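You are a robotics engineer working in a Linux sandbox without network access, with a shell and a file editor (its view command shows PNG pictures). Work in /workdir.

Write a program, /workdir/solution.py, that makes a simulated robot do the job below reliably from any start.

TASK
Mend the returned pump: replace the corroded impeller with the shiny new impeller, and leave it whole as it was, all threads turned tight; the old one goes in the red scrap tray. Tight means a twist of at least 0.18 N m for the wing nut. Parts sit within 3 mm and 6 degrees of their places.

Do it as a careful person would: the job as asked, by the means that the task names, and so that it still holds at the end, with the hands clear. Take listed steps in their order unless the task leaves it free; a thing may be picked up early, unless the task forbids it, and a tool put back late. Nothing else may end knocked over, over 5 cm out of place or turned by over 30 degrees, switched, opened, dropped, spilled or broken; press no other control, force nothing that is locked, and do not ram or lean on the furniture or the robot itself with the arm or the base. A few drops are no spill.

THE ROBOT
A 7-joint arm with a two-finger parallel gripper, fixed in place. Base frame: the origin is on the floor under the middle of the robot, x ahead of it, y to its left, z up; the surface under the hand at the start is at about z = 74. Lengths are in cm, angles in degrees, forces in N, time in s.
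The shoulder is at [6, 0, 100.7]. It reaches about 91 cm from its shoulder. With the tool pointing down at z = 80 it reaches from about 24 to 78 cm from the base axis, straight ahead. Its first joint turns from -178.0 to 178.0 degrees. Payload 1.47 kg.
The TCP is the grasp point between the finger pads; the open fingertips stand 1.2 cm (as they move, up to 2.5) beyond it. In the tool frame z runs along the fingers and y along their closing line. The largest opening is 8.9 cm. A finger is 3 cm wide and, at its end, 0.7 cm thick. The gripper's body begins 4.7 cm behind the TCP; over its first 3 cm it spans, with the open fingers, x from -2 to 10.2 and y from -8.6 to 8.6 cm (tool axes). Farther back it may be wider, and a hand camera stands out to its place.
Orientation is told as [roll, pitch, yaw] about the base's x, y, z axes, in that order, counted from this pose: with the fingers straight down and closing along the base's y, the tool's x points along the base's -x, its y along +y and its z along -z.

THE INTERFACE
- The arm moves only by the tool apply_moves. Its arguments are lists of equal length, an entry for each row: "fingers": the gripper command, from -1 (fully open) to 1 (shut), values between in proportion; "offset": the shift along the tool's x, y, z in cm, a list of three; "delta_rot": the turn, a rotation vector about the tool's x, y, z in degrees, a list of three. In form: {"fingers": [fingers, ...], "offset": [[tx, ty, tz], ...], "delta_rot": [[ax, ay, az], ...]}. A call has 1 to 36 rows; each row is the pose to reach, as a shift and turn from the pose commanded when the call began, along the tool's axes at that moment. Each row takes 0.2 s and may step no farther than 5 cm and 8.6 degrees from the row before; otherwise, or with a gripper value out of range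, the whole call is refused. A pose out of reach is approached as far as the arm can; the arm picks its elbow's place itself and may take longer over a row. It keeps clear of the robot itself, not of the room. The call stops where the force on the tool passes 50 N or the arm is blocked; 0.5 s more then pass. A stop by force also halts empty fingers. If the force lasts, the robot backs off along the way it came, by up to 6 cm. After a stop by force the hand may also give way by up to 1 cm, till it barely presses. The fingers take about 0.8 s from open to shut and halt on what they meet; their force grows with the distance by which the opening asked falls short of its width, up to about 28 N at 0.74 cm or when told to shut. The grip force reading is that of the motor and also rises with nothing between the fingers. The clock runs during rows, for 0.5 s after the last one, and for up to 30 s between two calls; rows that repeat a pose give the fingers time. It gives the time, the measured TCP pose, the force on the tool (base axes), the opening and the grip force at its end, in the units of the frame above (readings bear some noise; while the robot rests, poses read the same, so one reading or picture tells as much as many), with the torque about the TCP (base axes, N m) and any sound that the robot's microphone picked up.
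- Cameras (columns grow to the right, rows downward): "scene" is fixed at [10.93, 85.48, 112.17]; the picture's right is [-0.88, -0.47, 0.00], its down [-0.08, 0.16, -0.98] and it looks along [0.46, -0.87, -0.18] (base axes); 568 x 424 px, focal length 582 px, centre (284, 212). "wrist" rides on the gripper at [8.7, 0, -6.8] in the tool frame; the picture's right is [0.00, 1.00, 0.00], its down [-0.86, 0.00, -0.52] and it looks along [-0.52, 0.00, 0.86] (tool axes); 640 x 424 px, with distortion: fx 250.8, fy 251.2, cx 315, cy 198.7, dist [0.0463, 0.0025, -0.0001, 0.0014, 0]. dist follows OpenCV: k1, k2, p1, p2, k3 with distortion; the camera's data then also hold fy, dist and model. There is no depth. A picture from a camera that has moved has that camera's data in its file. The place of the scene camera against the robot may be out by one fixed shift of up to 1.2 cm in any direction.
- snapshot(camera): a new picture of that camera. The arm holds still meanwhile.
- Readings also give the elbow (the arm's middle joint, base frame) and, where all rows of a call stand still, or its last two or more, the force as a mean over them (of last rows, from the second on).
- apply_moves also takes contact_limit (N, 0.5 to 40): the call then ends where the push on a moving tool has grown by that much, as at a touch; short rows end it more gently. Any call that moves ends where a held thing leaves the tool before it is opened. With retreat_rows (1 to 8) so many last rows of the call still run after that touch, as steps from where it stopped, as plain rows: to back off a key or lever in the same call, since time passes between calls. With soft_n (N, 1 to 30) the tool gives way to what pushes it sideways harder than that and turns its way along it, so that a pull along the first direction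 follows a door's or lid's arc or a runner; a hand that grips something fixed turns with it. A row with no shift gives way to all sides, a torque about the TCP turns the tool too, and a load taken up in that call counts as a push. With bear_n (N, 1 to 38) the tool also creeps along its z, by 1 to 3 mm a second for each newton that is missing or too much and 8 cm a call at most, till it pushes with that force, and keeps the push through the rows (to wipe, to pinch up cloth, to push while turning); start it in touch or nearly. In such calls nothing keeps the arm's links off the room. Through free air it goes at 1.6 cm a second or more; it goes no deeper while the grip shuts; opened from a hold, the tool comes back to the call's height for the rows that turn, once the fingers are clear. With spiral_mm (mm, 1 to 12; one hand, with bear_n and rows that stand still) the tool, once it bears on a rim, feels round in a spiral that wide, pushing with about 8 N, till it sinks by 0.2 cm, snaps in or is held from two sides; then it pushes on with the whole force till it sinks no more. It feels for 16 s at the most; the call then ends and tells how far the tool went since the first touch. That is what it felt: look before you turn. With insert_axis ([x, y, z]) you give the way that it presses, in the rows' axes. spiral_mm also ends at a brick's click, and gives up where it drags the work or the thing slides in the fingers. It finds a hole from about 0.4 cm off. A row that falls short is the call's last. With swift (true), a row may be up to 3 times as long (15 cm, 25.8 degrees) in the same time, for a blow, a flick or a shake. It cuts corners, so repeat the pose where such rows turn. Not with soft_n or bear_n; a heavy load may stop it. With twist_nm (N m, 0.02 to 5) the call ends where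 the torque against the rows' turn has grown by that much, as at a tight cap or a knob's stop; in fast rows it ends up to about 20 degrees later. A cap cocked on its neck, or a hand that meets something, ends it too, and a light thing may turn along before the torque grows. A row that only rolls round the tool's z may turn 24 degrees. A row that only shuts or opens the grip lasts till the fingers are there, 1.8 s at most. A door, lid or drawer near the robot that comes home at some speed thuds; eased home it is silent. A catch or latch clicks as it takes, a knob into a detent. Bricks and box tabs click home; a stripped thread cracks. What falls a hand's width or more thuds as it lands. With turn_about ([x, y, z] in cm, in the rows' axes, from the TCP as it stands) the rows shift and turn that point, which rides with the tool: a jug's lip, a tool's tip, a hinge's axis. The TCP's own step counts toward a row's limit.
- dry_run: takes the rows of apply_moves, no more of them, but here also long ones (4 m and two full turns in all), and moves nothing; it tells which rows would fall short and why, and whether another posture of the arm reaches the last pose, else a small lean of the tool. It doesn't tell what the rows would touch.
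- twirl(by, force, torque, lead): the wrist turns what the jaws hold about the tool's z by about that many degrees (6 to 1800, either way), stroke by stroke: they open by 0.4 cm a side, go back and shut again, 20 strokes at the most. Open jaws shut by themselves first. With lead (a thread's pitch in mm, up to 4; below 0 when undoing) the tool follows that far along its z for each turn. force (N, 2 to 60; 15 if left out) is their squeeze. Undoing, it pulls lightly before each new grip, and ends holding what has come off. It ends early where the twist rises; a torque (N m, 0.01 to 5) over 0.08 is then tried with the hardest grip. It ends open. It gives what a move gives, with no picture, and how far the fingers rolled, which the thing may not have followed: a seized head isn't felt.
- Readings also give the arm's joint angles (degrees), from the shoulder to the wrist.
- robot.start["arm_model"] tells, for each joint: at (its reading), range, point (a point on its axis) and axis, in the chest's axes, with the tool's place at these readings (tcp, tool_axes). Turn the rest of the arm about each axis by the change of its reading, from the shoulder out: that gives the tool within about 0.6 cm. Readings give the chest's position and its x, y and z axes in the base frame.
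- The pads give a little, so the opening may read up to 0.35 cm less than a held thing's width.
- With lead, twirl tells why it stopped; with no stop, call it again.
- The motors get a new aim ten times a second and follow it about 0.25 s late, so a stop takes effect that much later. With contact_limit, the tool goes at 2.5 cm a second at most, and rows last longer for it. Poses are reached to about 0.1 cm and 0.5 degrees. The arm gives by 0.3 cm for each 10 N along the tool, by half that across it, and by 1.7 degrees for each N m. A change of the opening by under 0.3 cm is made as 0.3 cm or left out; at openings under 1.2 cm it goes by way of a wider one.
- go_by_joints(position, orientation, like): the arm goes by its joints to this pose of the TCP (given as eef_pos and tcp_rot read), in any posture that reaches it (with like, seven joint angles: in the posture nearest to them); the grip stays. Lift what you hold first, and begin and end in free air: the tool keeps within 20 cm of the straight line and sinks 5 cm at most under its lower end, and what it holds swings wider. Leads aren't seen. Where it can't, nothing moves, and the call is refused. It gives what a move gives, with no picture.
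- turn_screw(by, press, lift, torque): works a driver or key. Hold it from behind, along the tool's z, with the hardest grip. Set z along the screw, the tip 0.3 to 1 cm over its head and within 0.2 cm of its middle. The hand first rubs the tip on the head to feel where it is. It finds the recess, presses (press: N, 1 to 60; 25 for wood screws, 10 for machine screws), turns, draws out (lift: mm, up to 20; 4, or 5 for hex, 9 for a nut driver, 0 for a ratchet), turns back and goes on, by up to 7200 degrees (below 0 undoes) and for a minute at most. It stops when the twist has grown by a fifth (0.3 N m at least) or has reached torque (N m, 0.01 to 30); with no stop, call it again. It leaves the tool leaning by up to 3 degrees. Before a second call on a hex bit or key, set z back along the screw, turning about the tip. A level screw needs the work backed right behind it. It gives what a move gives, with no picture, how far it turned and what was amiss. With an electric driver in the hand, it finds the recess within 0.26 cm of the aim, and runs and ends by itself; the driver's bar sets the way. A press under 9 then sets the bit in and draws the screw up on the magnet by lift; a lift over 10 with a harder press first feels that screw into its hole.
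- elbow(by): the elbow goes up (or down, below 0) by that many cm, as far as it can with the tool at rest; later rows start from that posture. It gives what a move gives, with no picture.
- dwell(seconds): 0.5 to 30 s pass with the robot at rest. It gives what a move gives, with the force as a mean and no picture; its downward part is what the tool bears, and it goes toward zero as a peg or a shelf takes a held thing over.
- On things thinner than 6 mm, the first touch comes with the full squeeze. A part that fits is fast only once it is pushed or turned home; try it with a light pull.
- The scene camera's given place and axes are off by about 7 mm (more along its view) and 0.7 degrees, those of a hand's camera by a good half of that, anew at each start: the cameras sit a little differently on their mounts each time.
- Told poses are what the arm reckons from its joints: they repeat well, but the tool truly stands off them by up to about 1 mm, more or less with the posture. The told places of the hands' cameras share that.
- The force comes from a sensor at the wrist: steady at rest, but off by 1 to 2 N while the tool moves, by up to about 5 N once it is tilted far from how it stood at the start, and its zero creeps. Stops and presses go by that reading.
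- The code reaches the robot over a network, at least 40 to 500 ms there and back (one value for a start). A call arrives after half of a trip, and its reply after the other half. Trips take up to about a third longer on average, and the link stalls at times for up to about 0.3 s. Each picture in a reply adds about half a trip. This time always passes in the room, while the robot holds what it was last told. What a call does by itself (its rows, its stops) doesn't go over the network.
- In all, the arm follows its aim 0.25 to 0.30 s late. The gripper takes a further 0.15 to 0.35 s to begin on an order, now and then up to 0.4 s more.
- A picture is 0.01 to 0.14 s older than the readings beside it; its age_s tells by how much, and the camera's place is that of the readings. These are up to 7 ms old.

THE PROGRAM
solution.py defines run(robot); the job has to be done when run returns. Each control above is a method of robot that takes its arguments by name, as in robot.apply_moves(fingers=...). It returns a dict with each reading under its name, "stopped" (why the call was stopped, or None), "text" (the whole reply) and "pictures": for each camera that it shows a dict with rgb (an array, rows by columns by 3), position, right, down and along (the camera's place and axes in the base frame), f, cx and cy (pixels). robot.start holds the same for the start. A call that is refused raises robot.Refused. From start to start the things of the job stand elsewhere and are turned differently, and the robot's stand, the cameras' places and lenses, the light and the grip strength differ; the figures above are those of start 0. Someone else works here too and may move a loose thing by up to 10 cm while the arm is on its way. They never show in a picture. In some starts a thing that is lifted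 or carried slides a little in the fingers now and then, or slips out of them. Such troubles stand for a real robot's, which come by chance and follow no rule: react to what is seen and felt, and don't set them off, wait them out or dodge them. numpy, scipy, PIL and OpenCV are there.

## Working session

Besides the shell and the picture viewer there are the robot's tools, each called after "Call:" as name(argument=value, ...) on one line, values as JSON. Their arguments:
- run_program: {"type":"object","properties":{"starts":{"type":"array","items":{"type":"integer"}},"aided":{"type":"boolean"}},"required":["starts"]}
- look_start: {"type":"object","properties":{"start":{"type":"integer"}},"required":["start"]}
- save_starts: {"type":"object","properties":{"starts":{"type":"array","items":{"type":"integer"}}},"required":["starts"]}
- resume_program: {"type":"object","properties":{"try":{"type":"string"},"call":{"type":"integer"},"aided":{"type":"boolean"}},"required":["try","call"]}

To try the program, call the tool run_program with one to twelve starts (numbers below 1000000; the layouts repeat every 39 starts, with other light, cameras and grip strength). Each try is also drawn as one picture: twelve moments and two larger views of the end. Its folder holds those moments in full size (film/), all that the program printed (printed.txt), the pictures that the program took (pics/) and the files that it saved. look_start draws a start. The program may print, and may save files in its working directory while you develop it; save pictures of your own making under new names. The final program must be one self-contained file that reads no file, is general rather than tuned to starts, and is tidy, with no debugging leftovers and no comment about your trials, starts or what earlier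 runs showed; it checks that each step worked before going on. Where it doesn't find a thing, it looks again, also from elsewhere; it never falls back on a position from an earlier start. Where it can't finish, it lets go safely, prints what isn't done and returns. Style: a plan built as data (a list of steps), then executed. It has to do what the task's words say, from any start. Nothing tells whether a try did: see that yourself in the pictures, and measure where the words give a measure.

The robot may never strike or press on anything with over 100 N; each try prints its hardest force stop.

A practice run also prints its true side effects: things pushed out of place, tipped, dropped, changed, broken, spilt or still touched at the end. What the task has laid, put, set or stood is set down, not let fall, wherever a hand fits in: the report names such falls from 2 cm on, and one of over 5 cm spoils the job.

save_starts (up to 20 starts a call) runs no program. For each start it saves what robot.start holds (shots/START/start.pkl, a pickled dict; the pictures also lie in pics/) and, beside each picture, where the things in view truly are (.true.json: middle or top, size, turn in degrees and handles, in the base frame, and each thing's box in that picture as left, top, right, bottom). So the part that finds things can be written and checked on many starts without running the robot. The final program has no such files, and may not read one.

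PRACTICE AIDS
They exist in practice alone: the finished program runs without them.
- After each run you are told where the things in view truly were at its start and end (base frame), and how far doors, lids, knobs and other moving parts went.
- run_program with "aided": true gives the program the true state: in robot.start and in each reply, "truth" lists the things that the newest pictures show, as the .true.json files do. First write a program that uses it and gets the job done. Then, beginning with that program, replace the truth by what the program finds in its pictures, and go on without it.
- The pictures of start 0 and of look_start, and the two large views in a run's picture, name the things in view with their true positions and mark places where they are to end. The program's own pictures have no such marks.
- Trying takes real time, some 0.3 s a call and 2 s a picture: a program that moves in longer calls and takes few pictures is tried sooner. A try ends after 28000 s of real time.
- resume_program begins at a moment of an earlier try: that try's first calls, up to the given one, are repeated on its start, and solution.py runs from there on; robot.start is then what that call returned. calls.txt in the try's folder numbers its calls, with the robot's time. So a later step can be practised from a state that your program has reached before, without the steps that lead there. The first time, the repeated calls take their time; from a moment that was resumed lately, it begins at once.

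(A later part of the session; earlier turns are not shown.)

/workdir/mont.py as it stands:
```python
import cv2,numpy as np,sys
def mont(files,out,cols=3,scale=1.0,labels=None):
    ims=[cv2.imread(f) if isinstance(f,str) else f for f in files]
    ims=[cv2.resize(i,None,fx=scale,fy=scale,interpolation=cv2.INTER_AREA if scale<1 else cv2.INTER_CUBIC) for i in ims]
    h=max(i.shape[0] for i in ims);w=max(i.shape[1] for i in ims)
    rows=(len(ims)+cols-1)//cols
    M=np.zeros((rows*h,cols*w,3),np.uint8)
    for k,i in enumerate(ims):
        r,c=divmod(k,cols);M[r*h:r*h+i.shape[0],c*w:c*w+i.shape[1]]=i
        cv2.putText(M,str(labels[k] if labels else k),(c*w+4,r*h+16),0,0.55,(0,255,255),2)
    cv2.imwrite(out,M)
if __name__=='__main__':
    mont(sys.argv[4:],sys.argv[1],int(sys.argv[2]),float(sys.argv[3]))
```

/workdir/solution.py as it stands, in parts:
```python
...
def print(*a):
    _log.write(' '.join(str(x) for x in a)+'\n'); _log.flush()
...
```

```bash
cd /workdir; R=$(ls -d runs/* | tail -1); grep -vE "^ t|mean force|^grip|^back|^above" $R/log.txt | cut -c1-200
```

```text
   TQ 0.193 [0.31, 0.22, 0.14, 0.1, 0.19, 0.2]
tighten t 464.8 [56.7, 5.03, 85.76] [-0.1, 0.3, 59.7] F [0.5, -0.9, 0.5] T [0.27, -0.01, 0.41] gap 0.35 25.8 J7 137.0 
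   TQ 0.22 [0.34, 0.26, 0.14, 0.14, 0.22, 0.22]
 [([56.7, 5.0, 83.1], 59.0, 0, [82.2, 84.0])]
tighten t 473.0 [56.7, 5.03, 85.76] [-0.1, 0.2, 53.8] F [-0.7, -1.9, 1.5] T [0.24, -0.01, 0.5] gap 0.4 25.3 J7 142.8 
   TQ 0.282 [0.42, 0.31, 0.26, 0.23, 0.24, 0.23]
 [([56.7, 5.0, 83.1], 53.0, 0, [82.2, 84.0])]
tighten t 481.1 [56.7, 5.02, 85.76] [-0.1, 0.0, 48.1] F [0.9, -0.8, 0.5] T [-0.04, 0.19, 0.66] gap 0.4 26.2 J7 148.1 
   TQ 0.31 [0.48, 0.43, 0.32, 0.23, 0.24, 0.16]
 [([56.7, 5.0, 83.1], 48.0, 0, [82.2, 84.0])]
tighten t 489.2 [56.7, 5.03, 85.76] [-0.2, 0.0, 41.9] F [0.6, -0.8, 0.2] T [0.19, -0.12, 0.73] gap 0.48 26.6 J7 154.2 
   TQ 0.418 [0.69, 0.6, 0.43, 0.32, 0.25, 0.22]
 [([56.7, 5.0, 83.1], 41.0, 0, [82.2, 84.0])]
tighten t 497.4 [56.7, 5.04, 85.77] [-0.2, 0.0, 36.1] F [-1.2, -2.2, 1.5] T [0.17, -0.03, 0.77] gap 0.56 26.8 J7 159.9 
   TQ 0.55 [0.74, 0.7, 0.67, 0.51, 0.38, 0.3]
 [([56.7, 5.0, 83.1], 36.0, 0, [82.2, 84.0])]
tighten t 505.5 [56.71, 5.04, 85.77] [-0.3, -0.1, 30.3] F [-1.0, -1.7, 1.8] T [-0.01, 0.13, 0.78] gap 0.56 27.4 J7 165.6 
   TQ 0.577 [0.74, 0.72, 0.67, 0.54, 0.41, 0.38]
 [([56.7, 5.0, 83.1], 30.0, 0, [82.2, 84.0])]
tighten t 513.8 [56.73, 5.05, 85.77] [-0.3, -0.1, 24.5] F [0.2, -1.2, 1.1] T [-0.05, 0.2, 0.79] gap 0.56 26.3 J7 171.4 
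   TQ 0.627 [0.75, 0.72, 0.7, 0.66, 0.54, 0.39]
 [([56.7, 5.0, 83.1], 24.0, 0, [82.2, 84.0])]
tighten t 522.1 [56.73, 5.05, 85.77] [-0.2, -0.2, 18.2] F [0.4, 0.3, 1.4] T [0.11, 0.02, 0.79] gap 0.61 26.8 J7 174.4 
   TQ 0.658 [0.77, 0.74, 0.7, 0.67, 0.56, 0.51]
 [([56.7, 5.0, 83.1], 18.0, 0, [82.2, 84.0])]
tighten t 530.2 [56.72, 5.01, 85.77] [0.6, -0.2, 13.4] F [1.6, 3.3, 0.5] T [0.22, -0.06, 0.75] gap 0.56 26.7 J7 174.3 
   TQ 0.622 [0.73, 0.7, 0.68, 0.63, 0.54, 0.45]
 [([56.7, 5.0, 83.1], 13.0, 0, [82.2, 84.0])]
tighten t 538.1 [56.69, 4.95, 85.77] [1.9, -0.4, 11.3] F [2.8, 7.3, 0.7] T [0.18, -0.05, 0.65] gap 0.4 26.2 J7 174.7 
     ['out of reach, approached as far as the arm can: row 3 (row 3: joint 1, 7 at its end (1 is at the shoulder); short by 0.3 cm and 4.0 degrees)']
   TQ 0.42 [0.57, 0.48, 0.42, 0.35, 0.36, 0.34]
 [([56.7, 5.0, 83.1], 11.0, 0, [82.2, 84.0])]
tighten t 546.0 [56.68, 4.91, 85.78] [2.9, -0.6, 9.6] F [4.4, 10.7, 0.8] T [0.2, 0.14, 0.56] gap 0.4 26.3 J7 175.1 
     ['out of reach, approached as far as the arm can: row 3 (row 3: joint 1, 7 at its end (1 is at the shoulder); short by 0.3 cm and 4.0 degrees)']
   TQ 0.383 [0.5, 0.44, 0.36, 0.34, 0.35, 0.31]
 [([56.7, 5.0, 83.1], 10.0, 0, [82.2, 84.0])]
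tighten t 554.0 [56.67, 4.86, 85.77] [4.1, -0.8, 7.9] F [6.4, 13.4, 0.5] T [0.38, -0.35, 0.61] gap 0.45 25.7 J7 175.2 
     ['out of reach, approached as far as the arm can: row 3 (row 3: joint 1, 7 at its end (1 is at the shoulder); short by 0.3 cm and 4.0 degrees)']
   TQ 0.407 [0.52, 0.45, 0.4, 0.37, 0.36, 0.34]
 [([56.7, 5.0, 83.1], 8.0, 0, [82.2, 84.0])]
tighten t 561.9 [56.68, 4.81, 85.77] [5.7, -0.9, 6.0] F [7.2, 17.3, 0.7] T [0.35, -0.17, 0.62] gap 0.45 25.8 J7 174.1 
     ['out of reach, approached as far as the arm can: row 3 (row 3: joint 1, 7 at its end (1 is at the shoulder); short by 0.3 cm and 4.0 degrees)']
   TQ 0.417 [0.55, 0.46, 0.41, 0.38, 0.36, 0.34]
 [([56.7, 5.0, 83.1], 6.0, 0, [82.2, 84.0])]
tighten t 569.8 [56.65, 4.76, 85.78] [7.0, -1.0, 4.3] F [8.3, 20.0, 0.7] T [0.32, 0.06, 0.61] gap 0.45 26.1 J7 174.1 
     ['out of reach, approached as far as the arm can: row 3 (row 3: joint 1, 3, 7 at its end (1 is at the shoulder); short by 0.3 cm and 4.0 degrees)']
   TQ 0.417 [0.52, 0.45, 0.42, 0.4, 0.37, 0.34]
 [([56.7, 5.0, 83.1], 4.0, 0, [82.2, 84.0])]
```

```bash
cd /workdir; cat > base.py <<'E'
import numpy as np, cv2, os, pickle, time
from scipy.spatial.transform import Rotation as Rot
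R0=np.diag([-1.,1.,-1.])
def rpy(r,p,y): return Rot.from_euler('xyz',[r,p,y],degrees=True).as_matrix()@R0
def Rz(a): return Rot.from_euler('z',a,degrees=True).as_matrix()
def wrap(a,p=360): return (a+p/2)%p-p/2
_log=open('log.txt','w')
def log(*a):
    _log.write(' '.join(str(x) for x in a)+'\n'); _log.flush()
def G(w): return float(np.clip(1-2*w/8.9,-1,1))
def tr(r,name): return [t for t in r['truth'] if name in t['name']]
class Arm:
    def __init__(s,robot):
        s.r=robot; s.last=robot.start; s.sync(); s.g=-1.0 if s.last['grasp_force']<5 else 1.0
        if s.g<0: s.g=G(s.last['finger_gap'])
    def sync(s):
        s.p=np.array(s.last['eef_pos'],float); s.R=rpy(*s.last['tcp_rot'])
    @property
    def pos(s): return np.array(s.last['eef_pos'])
    def show(s,tag=''):
        l=s.last
        log(tag,'t',l['time_s'],l['eef_pos'],l['tcp_rot'],'F',l['contact_force'],'T',l['wrist_torque'],'gap',l['finger_gap'],l['grasp_force'],'J',[int(j) for j in l['joint angles']],'STOP '+l['stopped'] if l['stopped'] else '')
        extra=[x for x in l['text'].split('\n') if x.split(':')[0] not in ('time_s','eef_pos','tcp_rot','contact_force','wrist_torque','finger_gap','grasp_force','joint angles','elbow','chest position','chest axes',"joints allow a turn about the tool's z of") and not x.startswith('stopped in')]
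        if extra: log('    ',extra)
    def rows(s,rows,tag='',**kw):
        """rows: (p,R,g)"""
        for k in range(0,len(rows),36):
            part=rows[k:k+36]
            s.last=s.r.apply_moves(fingers=[float(r[2]) for r in part],offset=[(s.R.T@(r[0]-s.p)).tolist() for r in part],delta_rot=[Rot.from_matrix(s.R.T@r[1]).as_rotvec(degrees=True).tolist() for r in part],**kw)
            p0=s.p; s.p,s.R,s.g=part[-1]
            s.show(tag)
            if s.last['stopped']:
                if 'measured one' in s.last['stopped']: s.sync()
                else:
                    u=s.p-p0; s.p=p0+u*np.clip((s.pos-p0)@u/max(u@u,1e-9),0,1)
                break
        return s.last
    def move(s,p=None,R=None,g=None,step=4.5,rstep=8.0,hold=0,tag='',**kw):
        p=s.p if p is None else np.array(p,float); R=s.R if R is None else R
        g=s.g if g is None else g
        rv=Rot.from_matrix(s.R.T@R).as_rotvec()
        n=max(1,int(np.ceil(np.linalg.norm(p-s.p)/step)),int(np.ceil(np.degrees(np.linalg.norm(rv))/rstep)))
        fr=[(i+1)/n for i in range(n)]+[1]*hold
        return s.rows([(s.p+(p-s.p)*f,s.R@Rot.from_rotvec(rv*f).as_matrix(),g) for f in fr],tag,**kw)
    def roll(s,deg,step=23,hold=0,tag='',**kw):
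        n=max(1,int(np.ceil(abs(deg)/step)))
        return s.rows([(s.p,s.R@Rz(deg*f),s.g) for f in [(i+1)/n for i in range(n)]+[1]*hold],tag,**kw)
    def grip(s,w,hold=0): return s.move(g=G(w),hold=hold,tag='grip')
    def joints(s,p,yaw,pitch=0):
        b=np.degrees(np.arctan2(p[1],p[0]))
        s.last=s.r.go_by_joints(position=list(map(float,p)),orientation=[0,pitch,float(wrap(yaw))],like=[b,20,0,90,0,70,float(np.clip(wrap(180+b-yaw),-170,170))])
        s.p=np.array(p,float); s.R=rpy(0,pitch,yaw); s.show('joints')
    def go(s,p,yaw,g=None,tag='go'):
        y0=np.degrees(np.arctan2(-s.R[1,0],-s.R[0,0])); d=wrap(y0-yaw)
        db=np.degrees(np.arctan2(p[1],p[0])-np.arctan2(s.p[1],s.p[0]))
        j=s.last['joint angles'][6]+db
        d=min((d-360,d,d+360),key=lambda e:abs(j+e))
        if abs(d)>40: s.roll(d,tag='roll')
        return s.move(p,rpy(0,0,yaw),g,tag=tag)
    def snap(s,name,cam='wrist'):
        r=s.r.snapshot(camera=cam); P=r['pictures'][cam]
        pickle.dump({'P':P,'eef':s.last['eef_pos'],'rot':s.last['tcp_rot'],'truth':r.get('truth'),'gap':s.last['finger_gap']},open(f'{name}.pkl','wb'))
        cv2.imwrite(f'{name}.png',P['rgb'][...,::-1])
        if r.get('truth'): log('  SNAP',name,[(t['name'][:12],t.get('centre'),t['yaw'],t.get('tilt')) for t in r['truth'] if t['name'] not in ('scrap','leaflet','red scrap tray')])
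        return r
    def strokes(s,n,sign,**kw):
        """n half turns; begins open at the start angle, ends open at the start angle"""
        rows=[];p=s.p.copy();R=s.R
        for i in range(n):
            rows.append((p,R,1.))
            rows+=[(p,R@Rz(sign*22.5*(k+1)),1.) for k in range(8)]
            rows.append((p,R@Rz(sign*180),G(3.8)))
            rows+=[(p,R@Rz(sign*22.5*(7-k)),G(3.8)) for k in range(8)]
            if i%2==1 or i==n-1:
                s.rows(rows,'strokes',**kw); rows=[]
                s.move(s.p+[0,0,-sign*0.05*(i%2+1)]); p=s.p.copy()
E
cat > body.py <<'E'
def run(robot):
    t0=time.time()
    a=Arm(robot)
    nuts=[np.array(t['centre']) for t in tr(robot.start,'nut')]
    c=np.mean(nuts,0); py=tr(robot.start,'cover')[0]['yaw']+90
    Q=Rz(py)
    a.move(g=G(3.8))
    a.joints([c[0],c[1],95],py+90)
    for i,n in enumerate(nuts):
        a.go([n[0],n[1],90],py+90); a.move([n[0],n[1],85.75]); a.snap(f'nut{i}')
        a.strokes(12,-1)
        a.grip(0); a.roll(-180); a.move(a.p+[0,0,0.4],hold=2,tag='pull')
        if a.last['contact_force'][2]<-3: log('STUCK'); return
        a.move([n[0],n[1],90]); a.snap(f'held{i}')
        q=c+Q@[-18,-12+6*i,0]
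        a.go([q[0],q[1],90],py-90); a.move([q[0],q[1],78.2])
        a.move([q[0],q[1],77.0],step=0.1,contact_limit=2,tag='down'); a.grip(3.8); a.snap(f'put{i}'); a.move([q[0],q[1],81]); a.snap(f'putb{i}');a.move([q[0],q[1],90])
    a.go([c[0],c[1],90],py+90,G(5)); a.snap('cover0')
    a.move([c[0],c[1],85.2]); a.snap('cover1'); a.grip(0); a.snap('cover2')
    for k in range(6): a.move(a.p+[0,0,0.25],hold=2,tag='lift')
    a.snap('cover3'); a.move([c[0],c[1],92]); a.snap('cover4'); a.snap('cover4s','scene')
    q=c+Q@[-18,14,0]
    a.go([q[0],q[1],92],py+90); a.move([q[0],q[1],80]); a.snap('cover5'); a.snap('cover5s','scene')
    a.move([q[0],q[1],77.0],step=0.1,contact_limit=3,tag='down'); a.grip(5); a.snap('cover6'); a.move([q[0],q[1],82]); a.snap('cover7'); a.move([q[0],q[1],92])
    a.go([c[0],c[1],90],py+90,G(5)); a.snap('open0')
    a.move([c[0],c[1]+4,87]); a.snap('open1')
    a.move([c[0],c[1]+7,86]); a.snap('open2')
    a.move([c[0],c[1],87]); a.snap('open3')
    log('real',time.time()-t0)
E
cat base.py body.py > solution.py
```

```text
(no output)
```

Call:
run_program(starts=[4,2,8], aided=true)

```text
start 4: the program ran to its end; ended at 316 s after 123 calls; force stops 0; side effects: none; picture: runs/009_start4/film.png
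truly, at the start (base frame, cm): shiny new impeller middle [42.4, -11.7, 75.1], turned -130.0 degrees; impeller cover middle [61.2, 5.0, 82.8], turned -90.0 degrees; wing nut middle [64.7, 0.4, 83.1], turned -90.0 degrees; wing nut middle [64.7, 9.6, 83.1], turned -90.0 degrees; wing nut middle [56.7, 5.0, 83.1], turned -90.0 degrees; scrap top [63.0, -19.0, 74.4], turned -87.0 degrees; red scrap tray middle [63.0, -19.0, 76.0], turned -87.0 degrees
truly, at the end (base frame, cm): shiny new impeller middle [42.4, -11.7, 75.1], turned -130.0 degrees; impeller cover middle [43.2, 19.0, 75.3], turned -90.0 degrees; wing nut middle [44.0, -7.1, 74.9], turned 90.0 degrees; wing nut middle [44.0, -1.0, 74.9], turned 90.0 degrees; wing nut middle [44.0, 4.9, 74.9], turned 90.0 degrees; corroded impeller middle [62.0, 5.0, 81.8], turned -90.0 degrees; scrap top [63.0, -19.0, 74.4], turned -87.0 degrees; red scrap tray middle [63.0, -19.0, 76.0], turned -87.0 degrees; leaflet middle [90.2, -11.0, 87.3], turned -88.0 degrees

start 2: the program ran to its end; ended at 314 s after 123 calls; force stops 0; side effects: none; picture: runs/009_start2/film.png
truly, at the start (base frame, cm): shiny new impeller middle [51.5, 9.3, 75.1], turned 71.0 degrees; impeller cover middle [71.2, 10.0, 82.8], turned -90.0 degrees; wing nut middle [74.7, 5.4, 83.1], turned -90.0 degrees; wing nut middle [74.7, 14.6, 83.1], turned -90.0 degrees; wing nut middle [66.7, 10.0, 83.1], turned -90.0 degrees; scrap top [73.0, -14.0, 74.4], turned -87.0 degrees
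truly, at the end (base frame, cm): shiny new impeller middle [50.4, 9.4, 75.1], turned 69.0 degrees; impeller cover middle [53.2, 24.0, 75.3], turned -90.0 degrees; wing nut middle [54.0, -2.1, 74.9], turned 90.0 degrees; wing nut middle [54.0, 3.9, 74.9], turned 90.0 degrees; wing nut middle [53.0, 9.8, 75.7], turned 88.0 degrees; corroded impeller middle [72.0, 10.0, 81.8], turned -90.0 degrees; scrap top [73.0, -14.0, 74.4], turned -87.0 degrees; red scrap tray middle [73.0, -14.0, 76.0], turned -87.0 degrees; leaflet middle [99.4, -0.3, 87.3], turned -96.0 degrees

start 8: the program ran to its end; ended at 316 s after 123 calls; force stops 0; side effects: none; picture: runs/009_start8/film.png
truly, at the start (base frame, cm): shiny new impeller middle [68.1, -29.2, 75.1], turned -134.0 degrees; impeller cover middle [57.4, -36.2, 82.8], turned -135.0 degrees; wing nut middle [56.6, -41.9, 83.1], turned -135.0 degrees; wing nut middle [63.1, -35.4, 83.1], turned -135.0 degrees; wing nut middle [54.2, -33.0, 83.1], turned -135.0 degrees; scrap top [41.7, -54.4, 74.4], turned -132.0 degrees
truly, at the end (base frame, cm): shiny new impeller middle [68.1, -29.2, 75.1], turned -134.0 degrees; impeller cover middle [54.4, -23.2, 75.7], turned -133.0 degrees; wing nut middle [36.9, -32.4, 74.9], turned 45.0 degrees; wing nut middle [41.2, -28.1, 74.9], turned 45.0 degrees; wing nut middle [45.4, -23.9, 74.9], turned 45.0 degrees; corroded impeller middle [58.0, -36.8, 81.8], turned -135.0 degrees; scrap top [41.7, -54.4, 74.4], turned -132.0 degrees; red scrap tray middle [41.7, -54.4, 76.0], turned -132.0 degrees; leaflet middle [59.1, -68.3, 87.3], turned -146.0 degrees
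```

```bash
cd /workdir; ls runs; grep real runs/*/log.txt
```

```text
002_start1
004_start4
005_start4
006_start4
007_start4
008_start4
009_start2
009_start4
009_start8
runs/009_start2/log.txt:real 322.1787438392639
runs/009_start4/log.txt:real 323.99441289901733
runs/009_start8/log.txt:real 326.0168435573578
```

```bash
cd /workdir; R=runs/009_start4; grep -A40 "SNAP cover0" $R/log.txt | grep -v "mean force" | cut -c1-200 | sed "s/('shiny[^)]*)//; s/('wing[^)]*),\? \?//g"; echo; grep -A24 "SNAP cover4 " runs/009_start8/log.txt | cut -c1-260| sed "s/('shiny[^)]*)//; s/('wing[^)]*),\? \?//g"; python3 mont.py v/a.png 3 1 $R/{cover1,cover2,cover4,cover5s,cover6,cover7,open0,open1,open2}.png
```

```text
  SNAP cover0 [, ('impeller cov', [61.2, 5.0, 82.8], -90.0, 0), ('
 t 281.9 [61.99, 5.01, 85.26] [0.0, -0.2, 89.8] F [0.1, -0.3, 0.2] T [0.06, 0.01, 0.01] gap 4.99 0.1 J [-144, -29, 144, 103, 20, 54, 81] 
  SNAP cover1 [, ('impeller cov', [61.2, 5.0, 82.8], -90.0, 0), ('
grip t 284.8 [61.98, 5.0, 85.27] [0.0, -0.1, 89.9] F [0.7, -0.3, 0.3] T [0.01, -0.07, 0.0] gap 3.39 28.1 J [-144, -29, 144, 103, 20, 54, 81] 
  SNAP cover2 [, ('impeller cov', [61.1, 5.0, 82.9], -90.0, 0), ('
lift t 286.2 [62.07, 5.07, 85.36] [0.1, -0.1, 89.9] F [0.2, 0.0, -1.9] T [0.0, 0.03, 0.0] gap 3.39 28.0 J [-144, -29, 144, 102, 20, 54, 81] 
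lift t 287.4 [62.04, 5.05, 85.55] [0.0, -0.1, 89.9] F [0.3, -0.1, -2.8] T [0.01, 0.05, 0.01] gap 3.39 28.2 J [-144, -29, 144, 102, 20, 54, 81] 
lift t 288.7 [62.05, 5.07, 85.99] [0.0, -0.2, 89.9] F [0.2, -0.3, -3.3] T [0.04, 0.02, 0.0] gap 3.39 27.9 J [-143, -28, 143, 102, 20, 55, 81] 
lift t 289.9 [62.05, 5.07, 86.17] [0.0, -0.2, 89.9] F [0.5, 0.2, -2.9] T [-0.02, 0.07, 0.01] gap 3.39 27.5 J [-145, -28, 145, 102, 19, 55, 82] 
lift t 291.1 [62.04, 5.09, 86.44] [0.0, -0.1, 89.9] F [0.4, -0.5, -3.0] T [0.07, 0.05, 0.01] gap 3.39 27.6 J [-145, -27, 145, 102, 19, 55, 82] 
lift t 292.4 [62.11, 5.01, 86.74] [0.0, -0.1, 89.8] F [0.4, 0.0, -3.1] T [0.0, 0.06, 0.01] gap 3.39 27.9 J [-145, -27, 145, 102, 18, 55, 82] 
  SNAP cover3 [, ('impeller cov', [61.3, 5.0, 84.3], -90.0, 0), ('
 t 293.6 [61.97, 5.01, 92.06] [0.1, -0.1, 89.9] F [0.2, 0.0, -3.2] T [0.01, 0.03, 0.0] gap 3.39 27.7 J [-142, -24, 141, 98, 16, 63, 84] 
  SNAP cover4 [, ('impeller cov', [61.1, 5.0, 89.6], -90.0, 0), ('
  SNAP cover4s [, ('impeller cov', [61.2, 5.0, 89.6], -90.0, 0), (
go t 295.7 [44.01, 18.99, 91.99] [0.0, -0.2, 89.9] F [0.5, -0.2, -2.8] T [0.05, 0.08, 0.01] gap 3.39 27.6 J [-119, 6, 146, 131, -4, 54, 119] 
 t 297.1 [44.02, 19.01, 79.99] [0.0, -0.1, 89.8] F [0.3, -0.3, -2.9] T [0.04, 0.06, 0.01] gap 3.39 28.2 J [-123, -9, 150, 137, 8, 33, 110] 
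  SNAP cover5 [, ('impeller cov', [43.2, 19.0, 77.6], -90.0, 0), (
  SNAP cover5s [, ('impeller cov', [43.2, 19.0, 77.6], -90.0, 0), 
down t 303.4 [44.05, 19.03, 77.66] [0.0, -0.1, 89.8] F [0.0, -0.1, -2.2] T [0.02, 0.01, 0.01] gap 3.39 27.9 J [-123, -13, 151, 138, 13, 30, 106] STOP stopped in row 27: the force on the tool changed b
grip t 304.6 [44.06, 19.03, 77.67] [0.0, -0.1, 89.9] F [0.3, -0.1, 0.6] T [0.02, 0.05, 0.01] gap 4.96 0.1 J [-123, -13, 150, 138, 13, 30, 106] 
  SNAP cover6 [, ('impeller cov', [43.2, 19.0, 75.3], -90.0, 0), (
 t 305.6 [44.0, 18.99, 81.97] [-0.1, -0.2, 89.9] F [-0.2, 0.0, 0.1] T [0.0, -0.02, 0.01] gap 4.96 0.1 J [-119, -6, 145, 137, 6, 37, 111] 
  SNAP cover7 [, ('impeller cov', [43.2, 19.0, 75.3], -90.0, 0), (
 t 307.0 [44.02, 18.93, 92.01] [0.0, -0.1, 89.8] F [0.2, 0.2, 0.6] T [-0.03, 0.02, 0.01] gap 4.96 0.1 J [-114, 6, 141, 131, -5, 54, 120] 
go t 309.6 [61.98, 5.02, 89.99] [0.0, -0.1, 89.9] F [0.3, -0.1, 0.6] T [0.0, 0.05, 0.01] gap 4.96 0.1 J [-142, -25, 141, 100, 18, 60, 83] 
  SNAP open0 [, ('impeller cov', [43.2, 19.0, 75.3], -90.0, 0), ('
 t 311.6 [62.01, 9.04, 87.0] [0.0, -0.1, 89.9] F [0.0, -0.2, 0.4] T [0.02, 0.01, 0.01] gap 4.96 0.0 J [-138, -29, 142, 100, 21, 57, 85] 
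  SNAP open1 [, ('impeller cov', [43.2, 19.0, 75.3], -90.0, 0), ('
 t 313.4 [62.01, 11.97, 85.89] [0.0, -0.1, 89.9] F [0.3, -0.1, 0.5] T [0.02, 0.04, 0.01] gap 4.96 0.0 J [-138, -30, 144, 99, 21, 56, 88] 
  SNAP open2 [, ('impeller cov', [43.2, 19.0, 75.3], -90.0, 0), ('
 t 315.3 [62.06, 5.03, 86.95] [0.0, -0.1, 89.9] F [0.3, -0.1, 0.7] T [0.01, 0.05, 0.01] gap 4.96 0.0 J [-142, -28, 142, 102, 20, 56, 81] 
  SNAP open3 [, ('impeller cov', [43.2, 19.0, 75.3], -90.0, 0), ('

  SNAP cover4 [, ('impeller cov', [57.4, -36.1, 89.6], -135.0, 0), ('corroded im
  SNAP cover4s [, ('impeller cov', [57.4, -36.1, 89.6], -135.0, 0), ('corroded i
go t 296.6 [55.69, -18.29, 92.07] [0.0, 0.1, 45.1] F [0.6, 0.1, 0.1] T [-0.01, 0.08, 0.0] gap 0.0 17.1 J [-75, 26, 63, 106, -26, 63, 133] STOP stopped in row 5: the held thing left the tool; the commanded pose is now the measured one
     ['heard: thud']
 t 298.6 [55.21, -14.25, 79.98] [0.1, 0.0, 45.1] F [0.1, 0.3, -0.4] T [-0.04, 0.03, 0.01] gap 0.0 22.7 J [-65, 34, 53, 116, -38, 48, 144] 
  SNAP cover5 [, ('impeller cov', [54.4, -23.2, 75.7], -133.0, 5), ('corroded im
  SNAP cover5s [, ('impeller cov', [54.4, -23.2, 75.7], -133.0, 5), ('corroded i
down t 305.6 [55.16, -14.22, 77.02] [0.1, 0.0, 45.1] F [0.1, 0.1, -0.2] T [-0.01, 0.03, 0.01] gap 0.0 22.9 J [-62, 37, 49, 116, -41, 45, 146] 
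grip t 308.0 [55.22, -14.14, 77.03] [0.1, 0.0, 45.1] F [0.2, 0.1, -0.1] T [-0.01, 0.02, 0.01] gap 4.95 0.1 J [-62, 37, 49, 116, -41, 45, 146] 
     ['mean force: [0.11, -0.02, -0.17]']
  SNAP cover6 [, ('impeller cov', [54.4, -23.2, 75.7], -133.0, 5), ('corroded im
 t 309.2 [55.08, -14.13, 81.98] [0.0, 0.0, 45.1] F [0.1, 0.0, -0.4] T [0.0, 0.03, 0.01] gap 4.95 0.0 J [-67, 32, 56, 116, -35, 50, 143] 
  SNAP cover7 [, ('impeller cov', [54.4, -23.2, 75.7], -133.0, 5), ('corroded im
 t 310.7 [55.07, -14.09, 92.0] [0.0, 0.0, 45.1] F [0.0, -0.1, -0.5] T [0.01, 0.01, 0.0] gap 4.95 0.0 J [-75, 23, 66, 111, -24, 61, 136] 
go t 312.5 [58.05, -36.72, 89.9] [0.2, -0.1, 45.2] F [0.5, 0.4, 0.0] T [-0.05, 0.07, 0.01] gap 4.95 0.0 J [-67, 46, 49, 75, -35, 73, 117] 
  SNAP open0 [, ('impeller cov', [54.4, -23.2, 75.7], -133.0, 5), ('corroded imp
 t 313.7 [57.93, -32.74, 87.04] [0.0, 0.1, 45.1] F [0.2, 0.2, -0.2] T [-0.02, 0.04, 0.02] gap 4.95 0.1 J [-68, 44, 51, 85, -36, 67, 123] 
  SNAP open1 [, ('impeller cov', [54.4, -23.2, 75.7], -133.0, 5), ('corroded imp
 t 314.9 [57.96, -29.76, 86.0] [0.0, 0.1, 45.1] F [0.3, 0.3, -0.4] T [-0.03, 0.05, 0.0] gap 4.95 0.1 J [-68, 42, 51, 91, -36, 64, 126] 
  SNAP open2 [, ('impeller cov', [54.4, -23.2, 75.7], -133.0, 5), ('corroded imp
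 t 316.1 [57.96, -36.73, 86.97] [0.2, -0.1, 45.2] F [0.4, 0.5, -0.8] T [-0.05, 0.05, 0.01] gap 4.95 0.1 J [-67, 48, 49, 77, -37, 70, 119] 
  SNAP open3 [, ('impeller cov', [54.4, -23.2, 75.7], -133.0, 5), ('corroded imp
real 326.0168435573578
```

View /workdir/v/a.png

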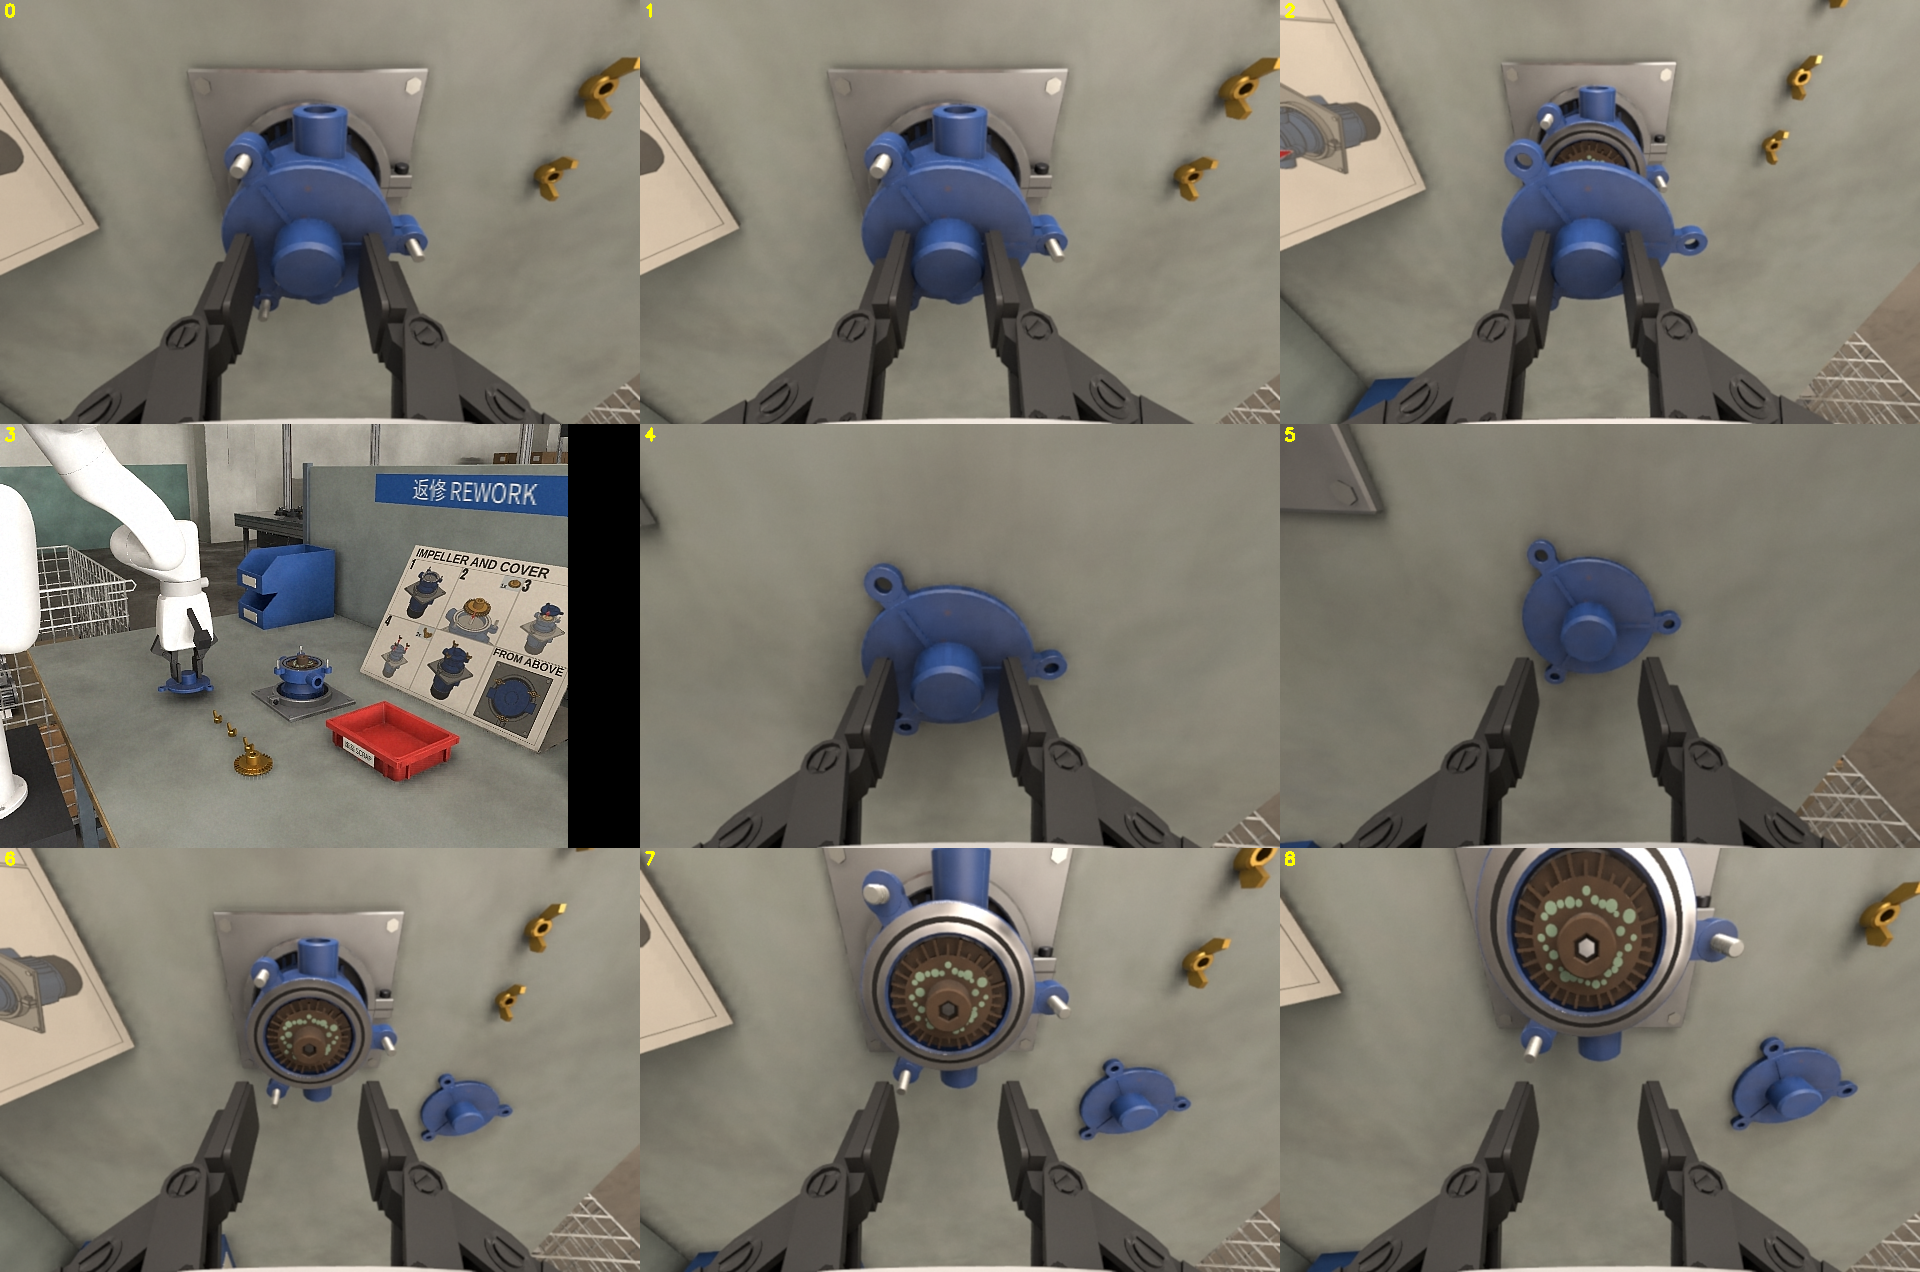

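```bash
cd /workdir; for s in 4 2 8; do head -7 runs/009_start$s/log.txt | grep -v SNAP| grep -v mean| cut -c1-200; done; grep strokes runs/009_start2/log.txt | head -8 | cut -c1-200; tail -2 runs/009_start4/calls.txt; python3 - <<'E'
import pickle
for s in range(39):
    d=pickle.load(open(f'shots/{s}/start.pkl','rb')); print(s,[int(x) for x in d['joint angles']],d['elbow'][2],d['chest position'][2],end=' | ')
E
```

```text
 t 1.4 [47.91, 2.53, 103.85] [0.0, 0.0, 0.0] F [0.0, 0.1, 0.1] T [-0.02, -0.01, 0.0] gap 3.81 0.1 J [87, -38, -64, 115, -34, 85, -147] 
joints t 6.9 [61.98, 4.95, 95.0] [0.1, -0.3, 89.9] F [0.1, 0.2, 0.4] T [-0.04, 0.03, 0.01] gap 3.81 0.0 J [7, 18, -3, 96, 1, 65, 94] 
go t 8.0 [64.75, 0.38, 90.07] [-0.1, 0.0, 90.0] F [0.1, -0.2, 0.8] T [0.04, 0.0, 0.0] gap 3.81 0.0 J [4, 25, -4, 93, 2, 60, 88] 
 t 9.6 [64.73, 0.36, 85.85] [-0.1, 0.0, 89.9] F [0.1, 0.1, 0.2] T [-0.02, 0.02, 0.0] gap 3.81 0.1 J [4, 28, -4, 96, 2, 54, 88] 
strokes t 21.4 [64.7, 0.33, 85.69] [0.0, -0.2, 90.2] F [0.1, 0.2, 0.1] T [-0.03, 0.02, 0.0] gap 3.81 0.0 J [5, 28, -6, 96, 3, 54, 87] 
 t 1.4 [43.87, 6.39, 107.5] [0.0, 0.0, 0.0] F [0.0, 0.0, 0.0] T [0.0, 0.0, 0.0] gap 3.81 0.1 J [84, -39, -53, 115, -30, 90, -141] 
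joints t 6.9 [72.0, 9.96, 95.03] [0.0, 0.0, 90.0] F [-0.2, -0.4, 0.1] T [0.06, -0.04, 0.0] gap 3.81 0.1 J [10, 43, -2, 56, 2, 79, 97] 
go t 8.1 [74.69, 5.39, 90.03] [0.0, 0.0, 90.1] F [-0.1, 0.0, -0.5] T [-0.01, -0.02, 0.0] gap 3.81 0.0 J [6, 51, -3, 51, 2, 77, 93] 
 t 9.0 [74.84, 5.45, 86.19] [-0.4, 0.0, 90.1] F [0.3, -0.6, 1.6] T [0.08, 0.02, 0.0] gap 3.81 0.1 J [6, 52, -3, 56, 2, 70, 93] 
strokes t 20.2 [74.76, 5.39, 85.8] [0.0, -0.1, 89.7] F [-0.4, -0.3, -0.1] T [0.04, -0.05, 0.0] gap 3.81 0.0 J [6, 52, -3, 56, 2, 71, 93] 
 t 1.4 [42.94, -8.39, 108.65] [0.0, -0.1, -0.1] F [-0.2, -0.1, 0.0] T [0.02, -0.03, 0.0] gap 3.76 0.2 J [-94, -46, 53, 114, 35, 96, 132] 
joints t 3.8 [58.03, -36.83, 94.99] [0.2, 0.0, 45.0] F [-0.3, 0.2, -0.2] T [-0.02, -0.06, 0.01] gap 3.76 0.0 J [-33, 35, -3, 70, 2, 74, 98] 
go t 4.9 [56.69, -41.89, 90.15] [0.0, -0.1, 45.0] F [0.0, 0.5, 0.7] T [-0.07, -0.02, 0.0] gap 3.76 0.1 J [-36, 41, -4, 68, 3, 70, 93] 
 t 6.5 [56.63, -41.89, 85.9] [0.0, 0.0, 45.0] F [0.1, 0.0, -0.1] T [0.0, 0.01, 0.0] gap 3.76 0.0 J [-36, 43, -4, 72, 3, 64, 93] 
strokes t 18.4 [56.62, -41.89, 85.76] [0.2, 0.0, 44.9] F [0.0, -0.1, -0.4] T [0.02, -0.01, 0.01] gap 3.81 0.0 J [-36, 43, -4, 72, 3, 64, 93] 
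strokes t 20.2 [74.76, 5.39, 85.8] [0.0, -0.1, 89.7] F [-0.4, -0.3, -0.1] T [0.04, -0.05, 0.0] gap 3.81 0.0 J [6, 52, -3, 56, 2, 71, 93] 
strokes t 31.9 [74.71, 5.44, 85.91] [0.0, -0.2, 90.0] F [-0.5, -0.3, 0.0] T [0.05, -0.06, 0.0] gap 3.81 0.1 J [5, 52, -2, 56, 2, 71, 93] 
strokes t 43.8 [74.72, 5.42, 85.9] [0.2, 0.1, 90.0] F [0.1, -0.2, -0.3] T [0.04, 0.0, 0.0] gap 3.81 0.1 J [6, 52, -4, 56, 3, 71, 93] 
strokes t 55.4 [74.7, 5.35, 86.03] [0.3, 0.0, 89.8] F [-0.6, 0.2, 0.2] T [-0.03, -0.09, 0.0] gap 3.81 0.2 J [6, 52, -3, 55, 3, 71, 93] 
strokes t 66.8 [74.65, 5.32, 86.1] [0.2, -0.2, 90.0] F [-0.5, -0.3, -0.2] T [0.01, -0.05, 0.0] gap 3.81 0.0 J [6, 52, -3, 56, 3, 71, 93] 
strokes t 78.3 [74.75, 5.34, 86.32] [-0.1, 0.0, 89.6] F [-0.2, -0.4, 0.5] T [0.06, -0.02, 0.01] gap 3.81 0.1 J [6, 52, -3, 56, 3, 71, 93] 
strokes t 111.0 [74.71, 14.66, 85.68] [0.2, -0.1, 90.1] F [0.0, -0.3, -0.1] T [0.05, 0.01, 0.01] gap 3.81 0.0 J [3, 59, 19, 46, -16, 76, 107] 
strokes t 123.0 [74.72, 14.58, 85.91] [-0.2, -0.1, 90.0] F [-0.2, -0.3, 0.3] T [0.03, -0.02, 0.0] gap 3.81 0.0 J [3, 58, 19, 47, -16, 75, 108] 
122 315.3 s apply_moves
123 315.4 s snapshot
0 [-32, -12, -9, 110, -2, 81, 138] 130.4 100.7 | 1 [63, -17, 0, 111, 0, 86, -116] 130.18 100.69 | 2 [84, -39, -53, 115, -30, 90, -141] 125.2 100.68 | 3 [-28, -12, -15, 104, -3, 86, 136] 130.4 100.7 | 4 [87, -38, -64, 115, -34, 85, -147] 125.1 100.69 | 5 [40, 0, 0, 107, 0, 72, -139] 129.99 100.7 | 6 [47, -5, 0, 100, 0, 85, -131] 130.39 100.7 | 7 [-40, -8, 6, 101, 1, 86, 146] 130.41 100.7 | 8 [-94, -46, 53, 114, 35, 96, 133] 123.2 100.71 | 9 [83, -43, -55, 122, -34, 86, -140] 124.2 100.69 | 10 [-39, -14, 8, 112, 2, 81, 147] 130.42 100.68 | 11 [-36, 1, -2, 102, 0, 76, 140] 129.9 100.71 | 12 [62, -51, -45, 123, -33, 95, -154] 121.99 100.67 |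 13 [-39, -14, 6, 116, 1, 78, 146] 130.39 100.69 | 14 [79, -43, -62, 115, -37, 89, -153] 123.59 100.7 | 15 [88, -33, -51, 118, -25, 84, -135] 127.0 100.7 | 16 [60, -22, 0, 120, 0, 81, -120] 129.82 100.71 | 17 [-36, -15, -1, 111, 0, 83, 142] 130.4 100.71 | 18 [-38, -19, 10, 123, 3, 75, 150] 130.1 100.7 | 19 [42, -9, 1, 102, 0, 87, -136] 130.5 100.7 | 20 [63, -28, -29, 128, -14, 76, -140] 128.6 100.68 | 21 [85, -42, -55, 124, -33, 83, -137] 124.41 100.68 | 22 [32, -1, 0, 105, 0, 75, -147] 130.1 100.69 | 23 [79, -48, -48, 121, -33, 94, -140] 122.91 100.71 | 24 [49, 2, 0, 96, 0, 81, -129] 129.7 100.7 | 25 [83, -42, -62, 120, -37, 84, -147] 123.91 100.7 | 26 [-41, -12, 8, 111, 1, 80, 145] 130.4 100.7 | 27 [38, -3, 0, 97, 0, 86, -141] 130.31 100.7 | 28 [73, -49, -45, 127, -32, 91, -141] 122.61 100.7 | 29 [40, 2, 1, 106, 0, 71, -137] 129.8 100.71 | 30 [-54, -18, 0, 121, 0, 76, 124] 130.19 100.7 | 31 [-36, -20, -1, 112, 0, 88, 142] 130.01 100.7 | 32 [66, -34, -32, 127, -17, 83, -138] 127.32 100.69 | 33 [-39, -4, 2, 112, 0, 72, 143] 130.32 100.71 | 34 [43, 2, 1, 100, 0, 78, -134] 129.8 100.7 | 35 [-42, -15, 23, 113, 6, 80, 158] 130.19 100.7 | 36 [70, -49, -46, 128, -33, 90, -143] 122.4 100.72 | 37 [53, -12, 0, 111, 0, 81, -125] 130.39 100.71 | 38 [-77, -5, 0, 110, 0, 74, 102] 130.41 100.69 | 
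```

```bash
cd /workdir; cat > body.py <<'E'
def run(robot):
    a=Arm(robot); a.R=rpy(0,0,90); a.p=np.array([62,5,87.])
    c=np.array([62,5,0.])
    a.joints([62,5,90],90); a.grip(3.6)
    a.move([62,5,84.3],hold=2); a.snap('old0'); a.grip(0); a.snap('old1')
    for k in range(10): a.move(a.p+[0,0,0.25],hold=2,tag='lift')
    a.snap('old2'); a.move([62,5,90]); a.snap('old3')
    a.go([63,-19,90],90); a.move([63,-19,79]); a.snap('old4')
    a.move([63,-19,77],step=0.2,contact_limit=3,tag='down'); a.grip(3.6); a.snap('old5'); a.move([63,-19,90]); a.snap('old6')
    a.go([62,9,87],90); a.snap('shaft0'); a.move([62,13.7,86]); a.snap('shaft1'); a.move([62,11,86]); a.snap('shaft2'); a.move([62,5,86]); a.snap('shaft3'); a.move([62,5,90])
    yaw=90-40+60
    a.go([42.4,-11.7,90],yaw); a.move([42.4,-11.7,80],hold=1); a.snap('new0');
    a.move(a.p+a.R[:,0]*-5+[0,0,-2],hold=1); a.snap('new1'); a.move([42.4,-11.7,80])
    a.move([42.4,-11.7,77.6],hold=2); a.snap('new2'); a.grip(0); a.snap('new3'); a.move([42.4,-11.7,90]); a.snap('new4')
    a.joints([62,5,90],90); a.snap('new5')
    for d in [(0,0,0),(0.1,0,0),(0.2,0,0),(0.3,0,0),(0,0.1,0),(0,0.2,0),(0,0,3),(0,0,6),(0,0,10),(0,0,15),(0,0,30)]:
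        a.move([62+d[0],5+d[1],86.6],rpy(0,0,90+d[2]),hold=2,tag='above')
        a.move([62+d[0],5+d[1],84.0],step=0.15,contact_limit=8,tag=f'touch {d}')
        a.snap('ins')
        a.move([62+d[0],5+d[1],86.6])
    a.move([62.25,5,86.6],rpy(0,0,90),hold=2,tag='above')
    a.move([62.25,5,84.0],step=0.15,contact_limit=2,tag=f'touch')
    a.move(hold=2,bear_n=15,spiral_mm=4,tag='spiral'); a.sync(); a.snap('ins2')
    a.grip(3.6); a.move([62,9,87]); a.snap('done')
E
cat base.py body.py > solution.py
```

```text
(no output)
```

Call:
resume_program(try="009_start4", call=122, aided=true)

```text
start 4: the program ran to its end; ended at 457 s after 101 calls; force stops 0; side effects: none; picture: runs/010_start4/film.png
truly, at the start (base frame, cm): shiny new impeller middle [42.4, -11.7, 75.1], turned -130.0 degrees; impeller cover middle [61.2, 5.0, 82.8], turned -90.0 degrees; wing nut middle [64.7, 0.4, 83.1], turned -90.0 degrees; wing nut middle [64.7, 9.6, 83.1], turned -90.0 degrees; wing nut middle [56.7, 5.0, 83.1], turned -90.0 degrees; scrap top [63.0, -19.0, 74.4], turned -87.0 degrees; red scrap tray middle [63.0, -19.0, 76.0], turned -87.0 degrees
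truly, at the end (base frame, cm): shiny new impeller middle [62.0, 5.0, 81.8], turned -150.0 degrees; impeller cover middle [43.2, 19.0, 75.3], turned -90.0 degrees; wing nut middle [44.0, -7.1, 74.9], turned 90.0 degrees; wing nut middle [44.0, -1.0, 74.9], turned 90.0 degrees; wing nut middle [44.0, 4.9, 74.9], turned 90.0 degrees; corroded impeller middle [63.0, -19.0, 75.5], turned -90.0 degrees; scrap top [63.0, -19.0, 74.4], turned -87.0 degrees; red scrap tray middle [63.0, -19.0, 76.0], turned -87.0 degrees; leaflet middle [90.2, -11.0, 87.3], turned -88.0 degrees
```

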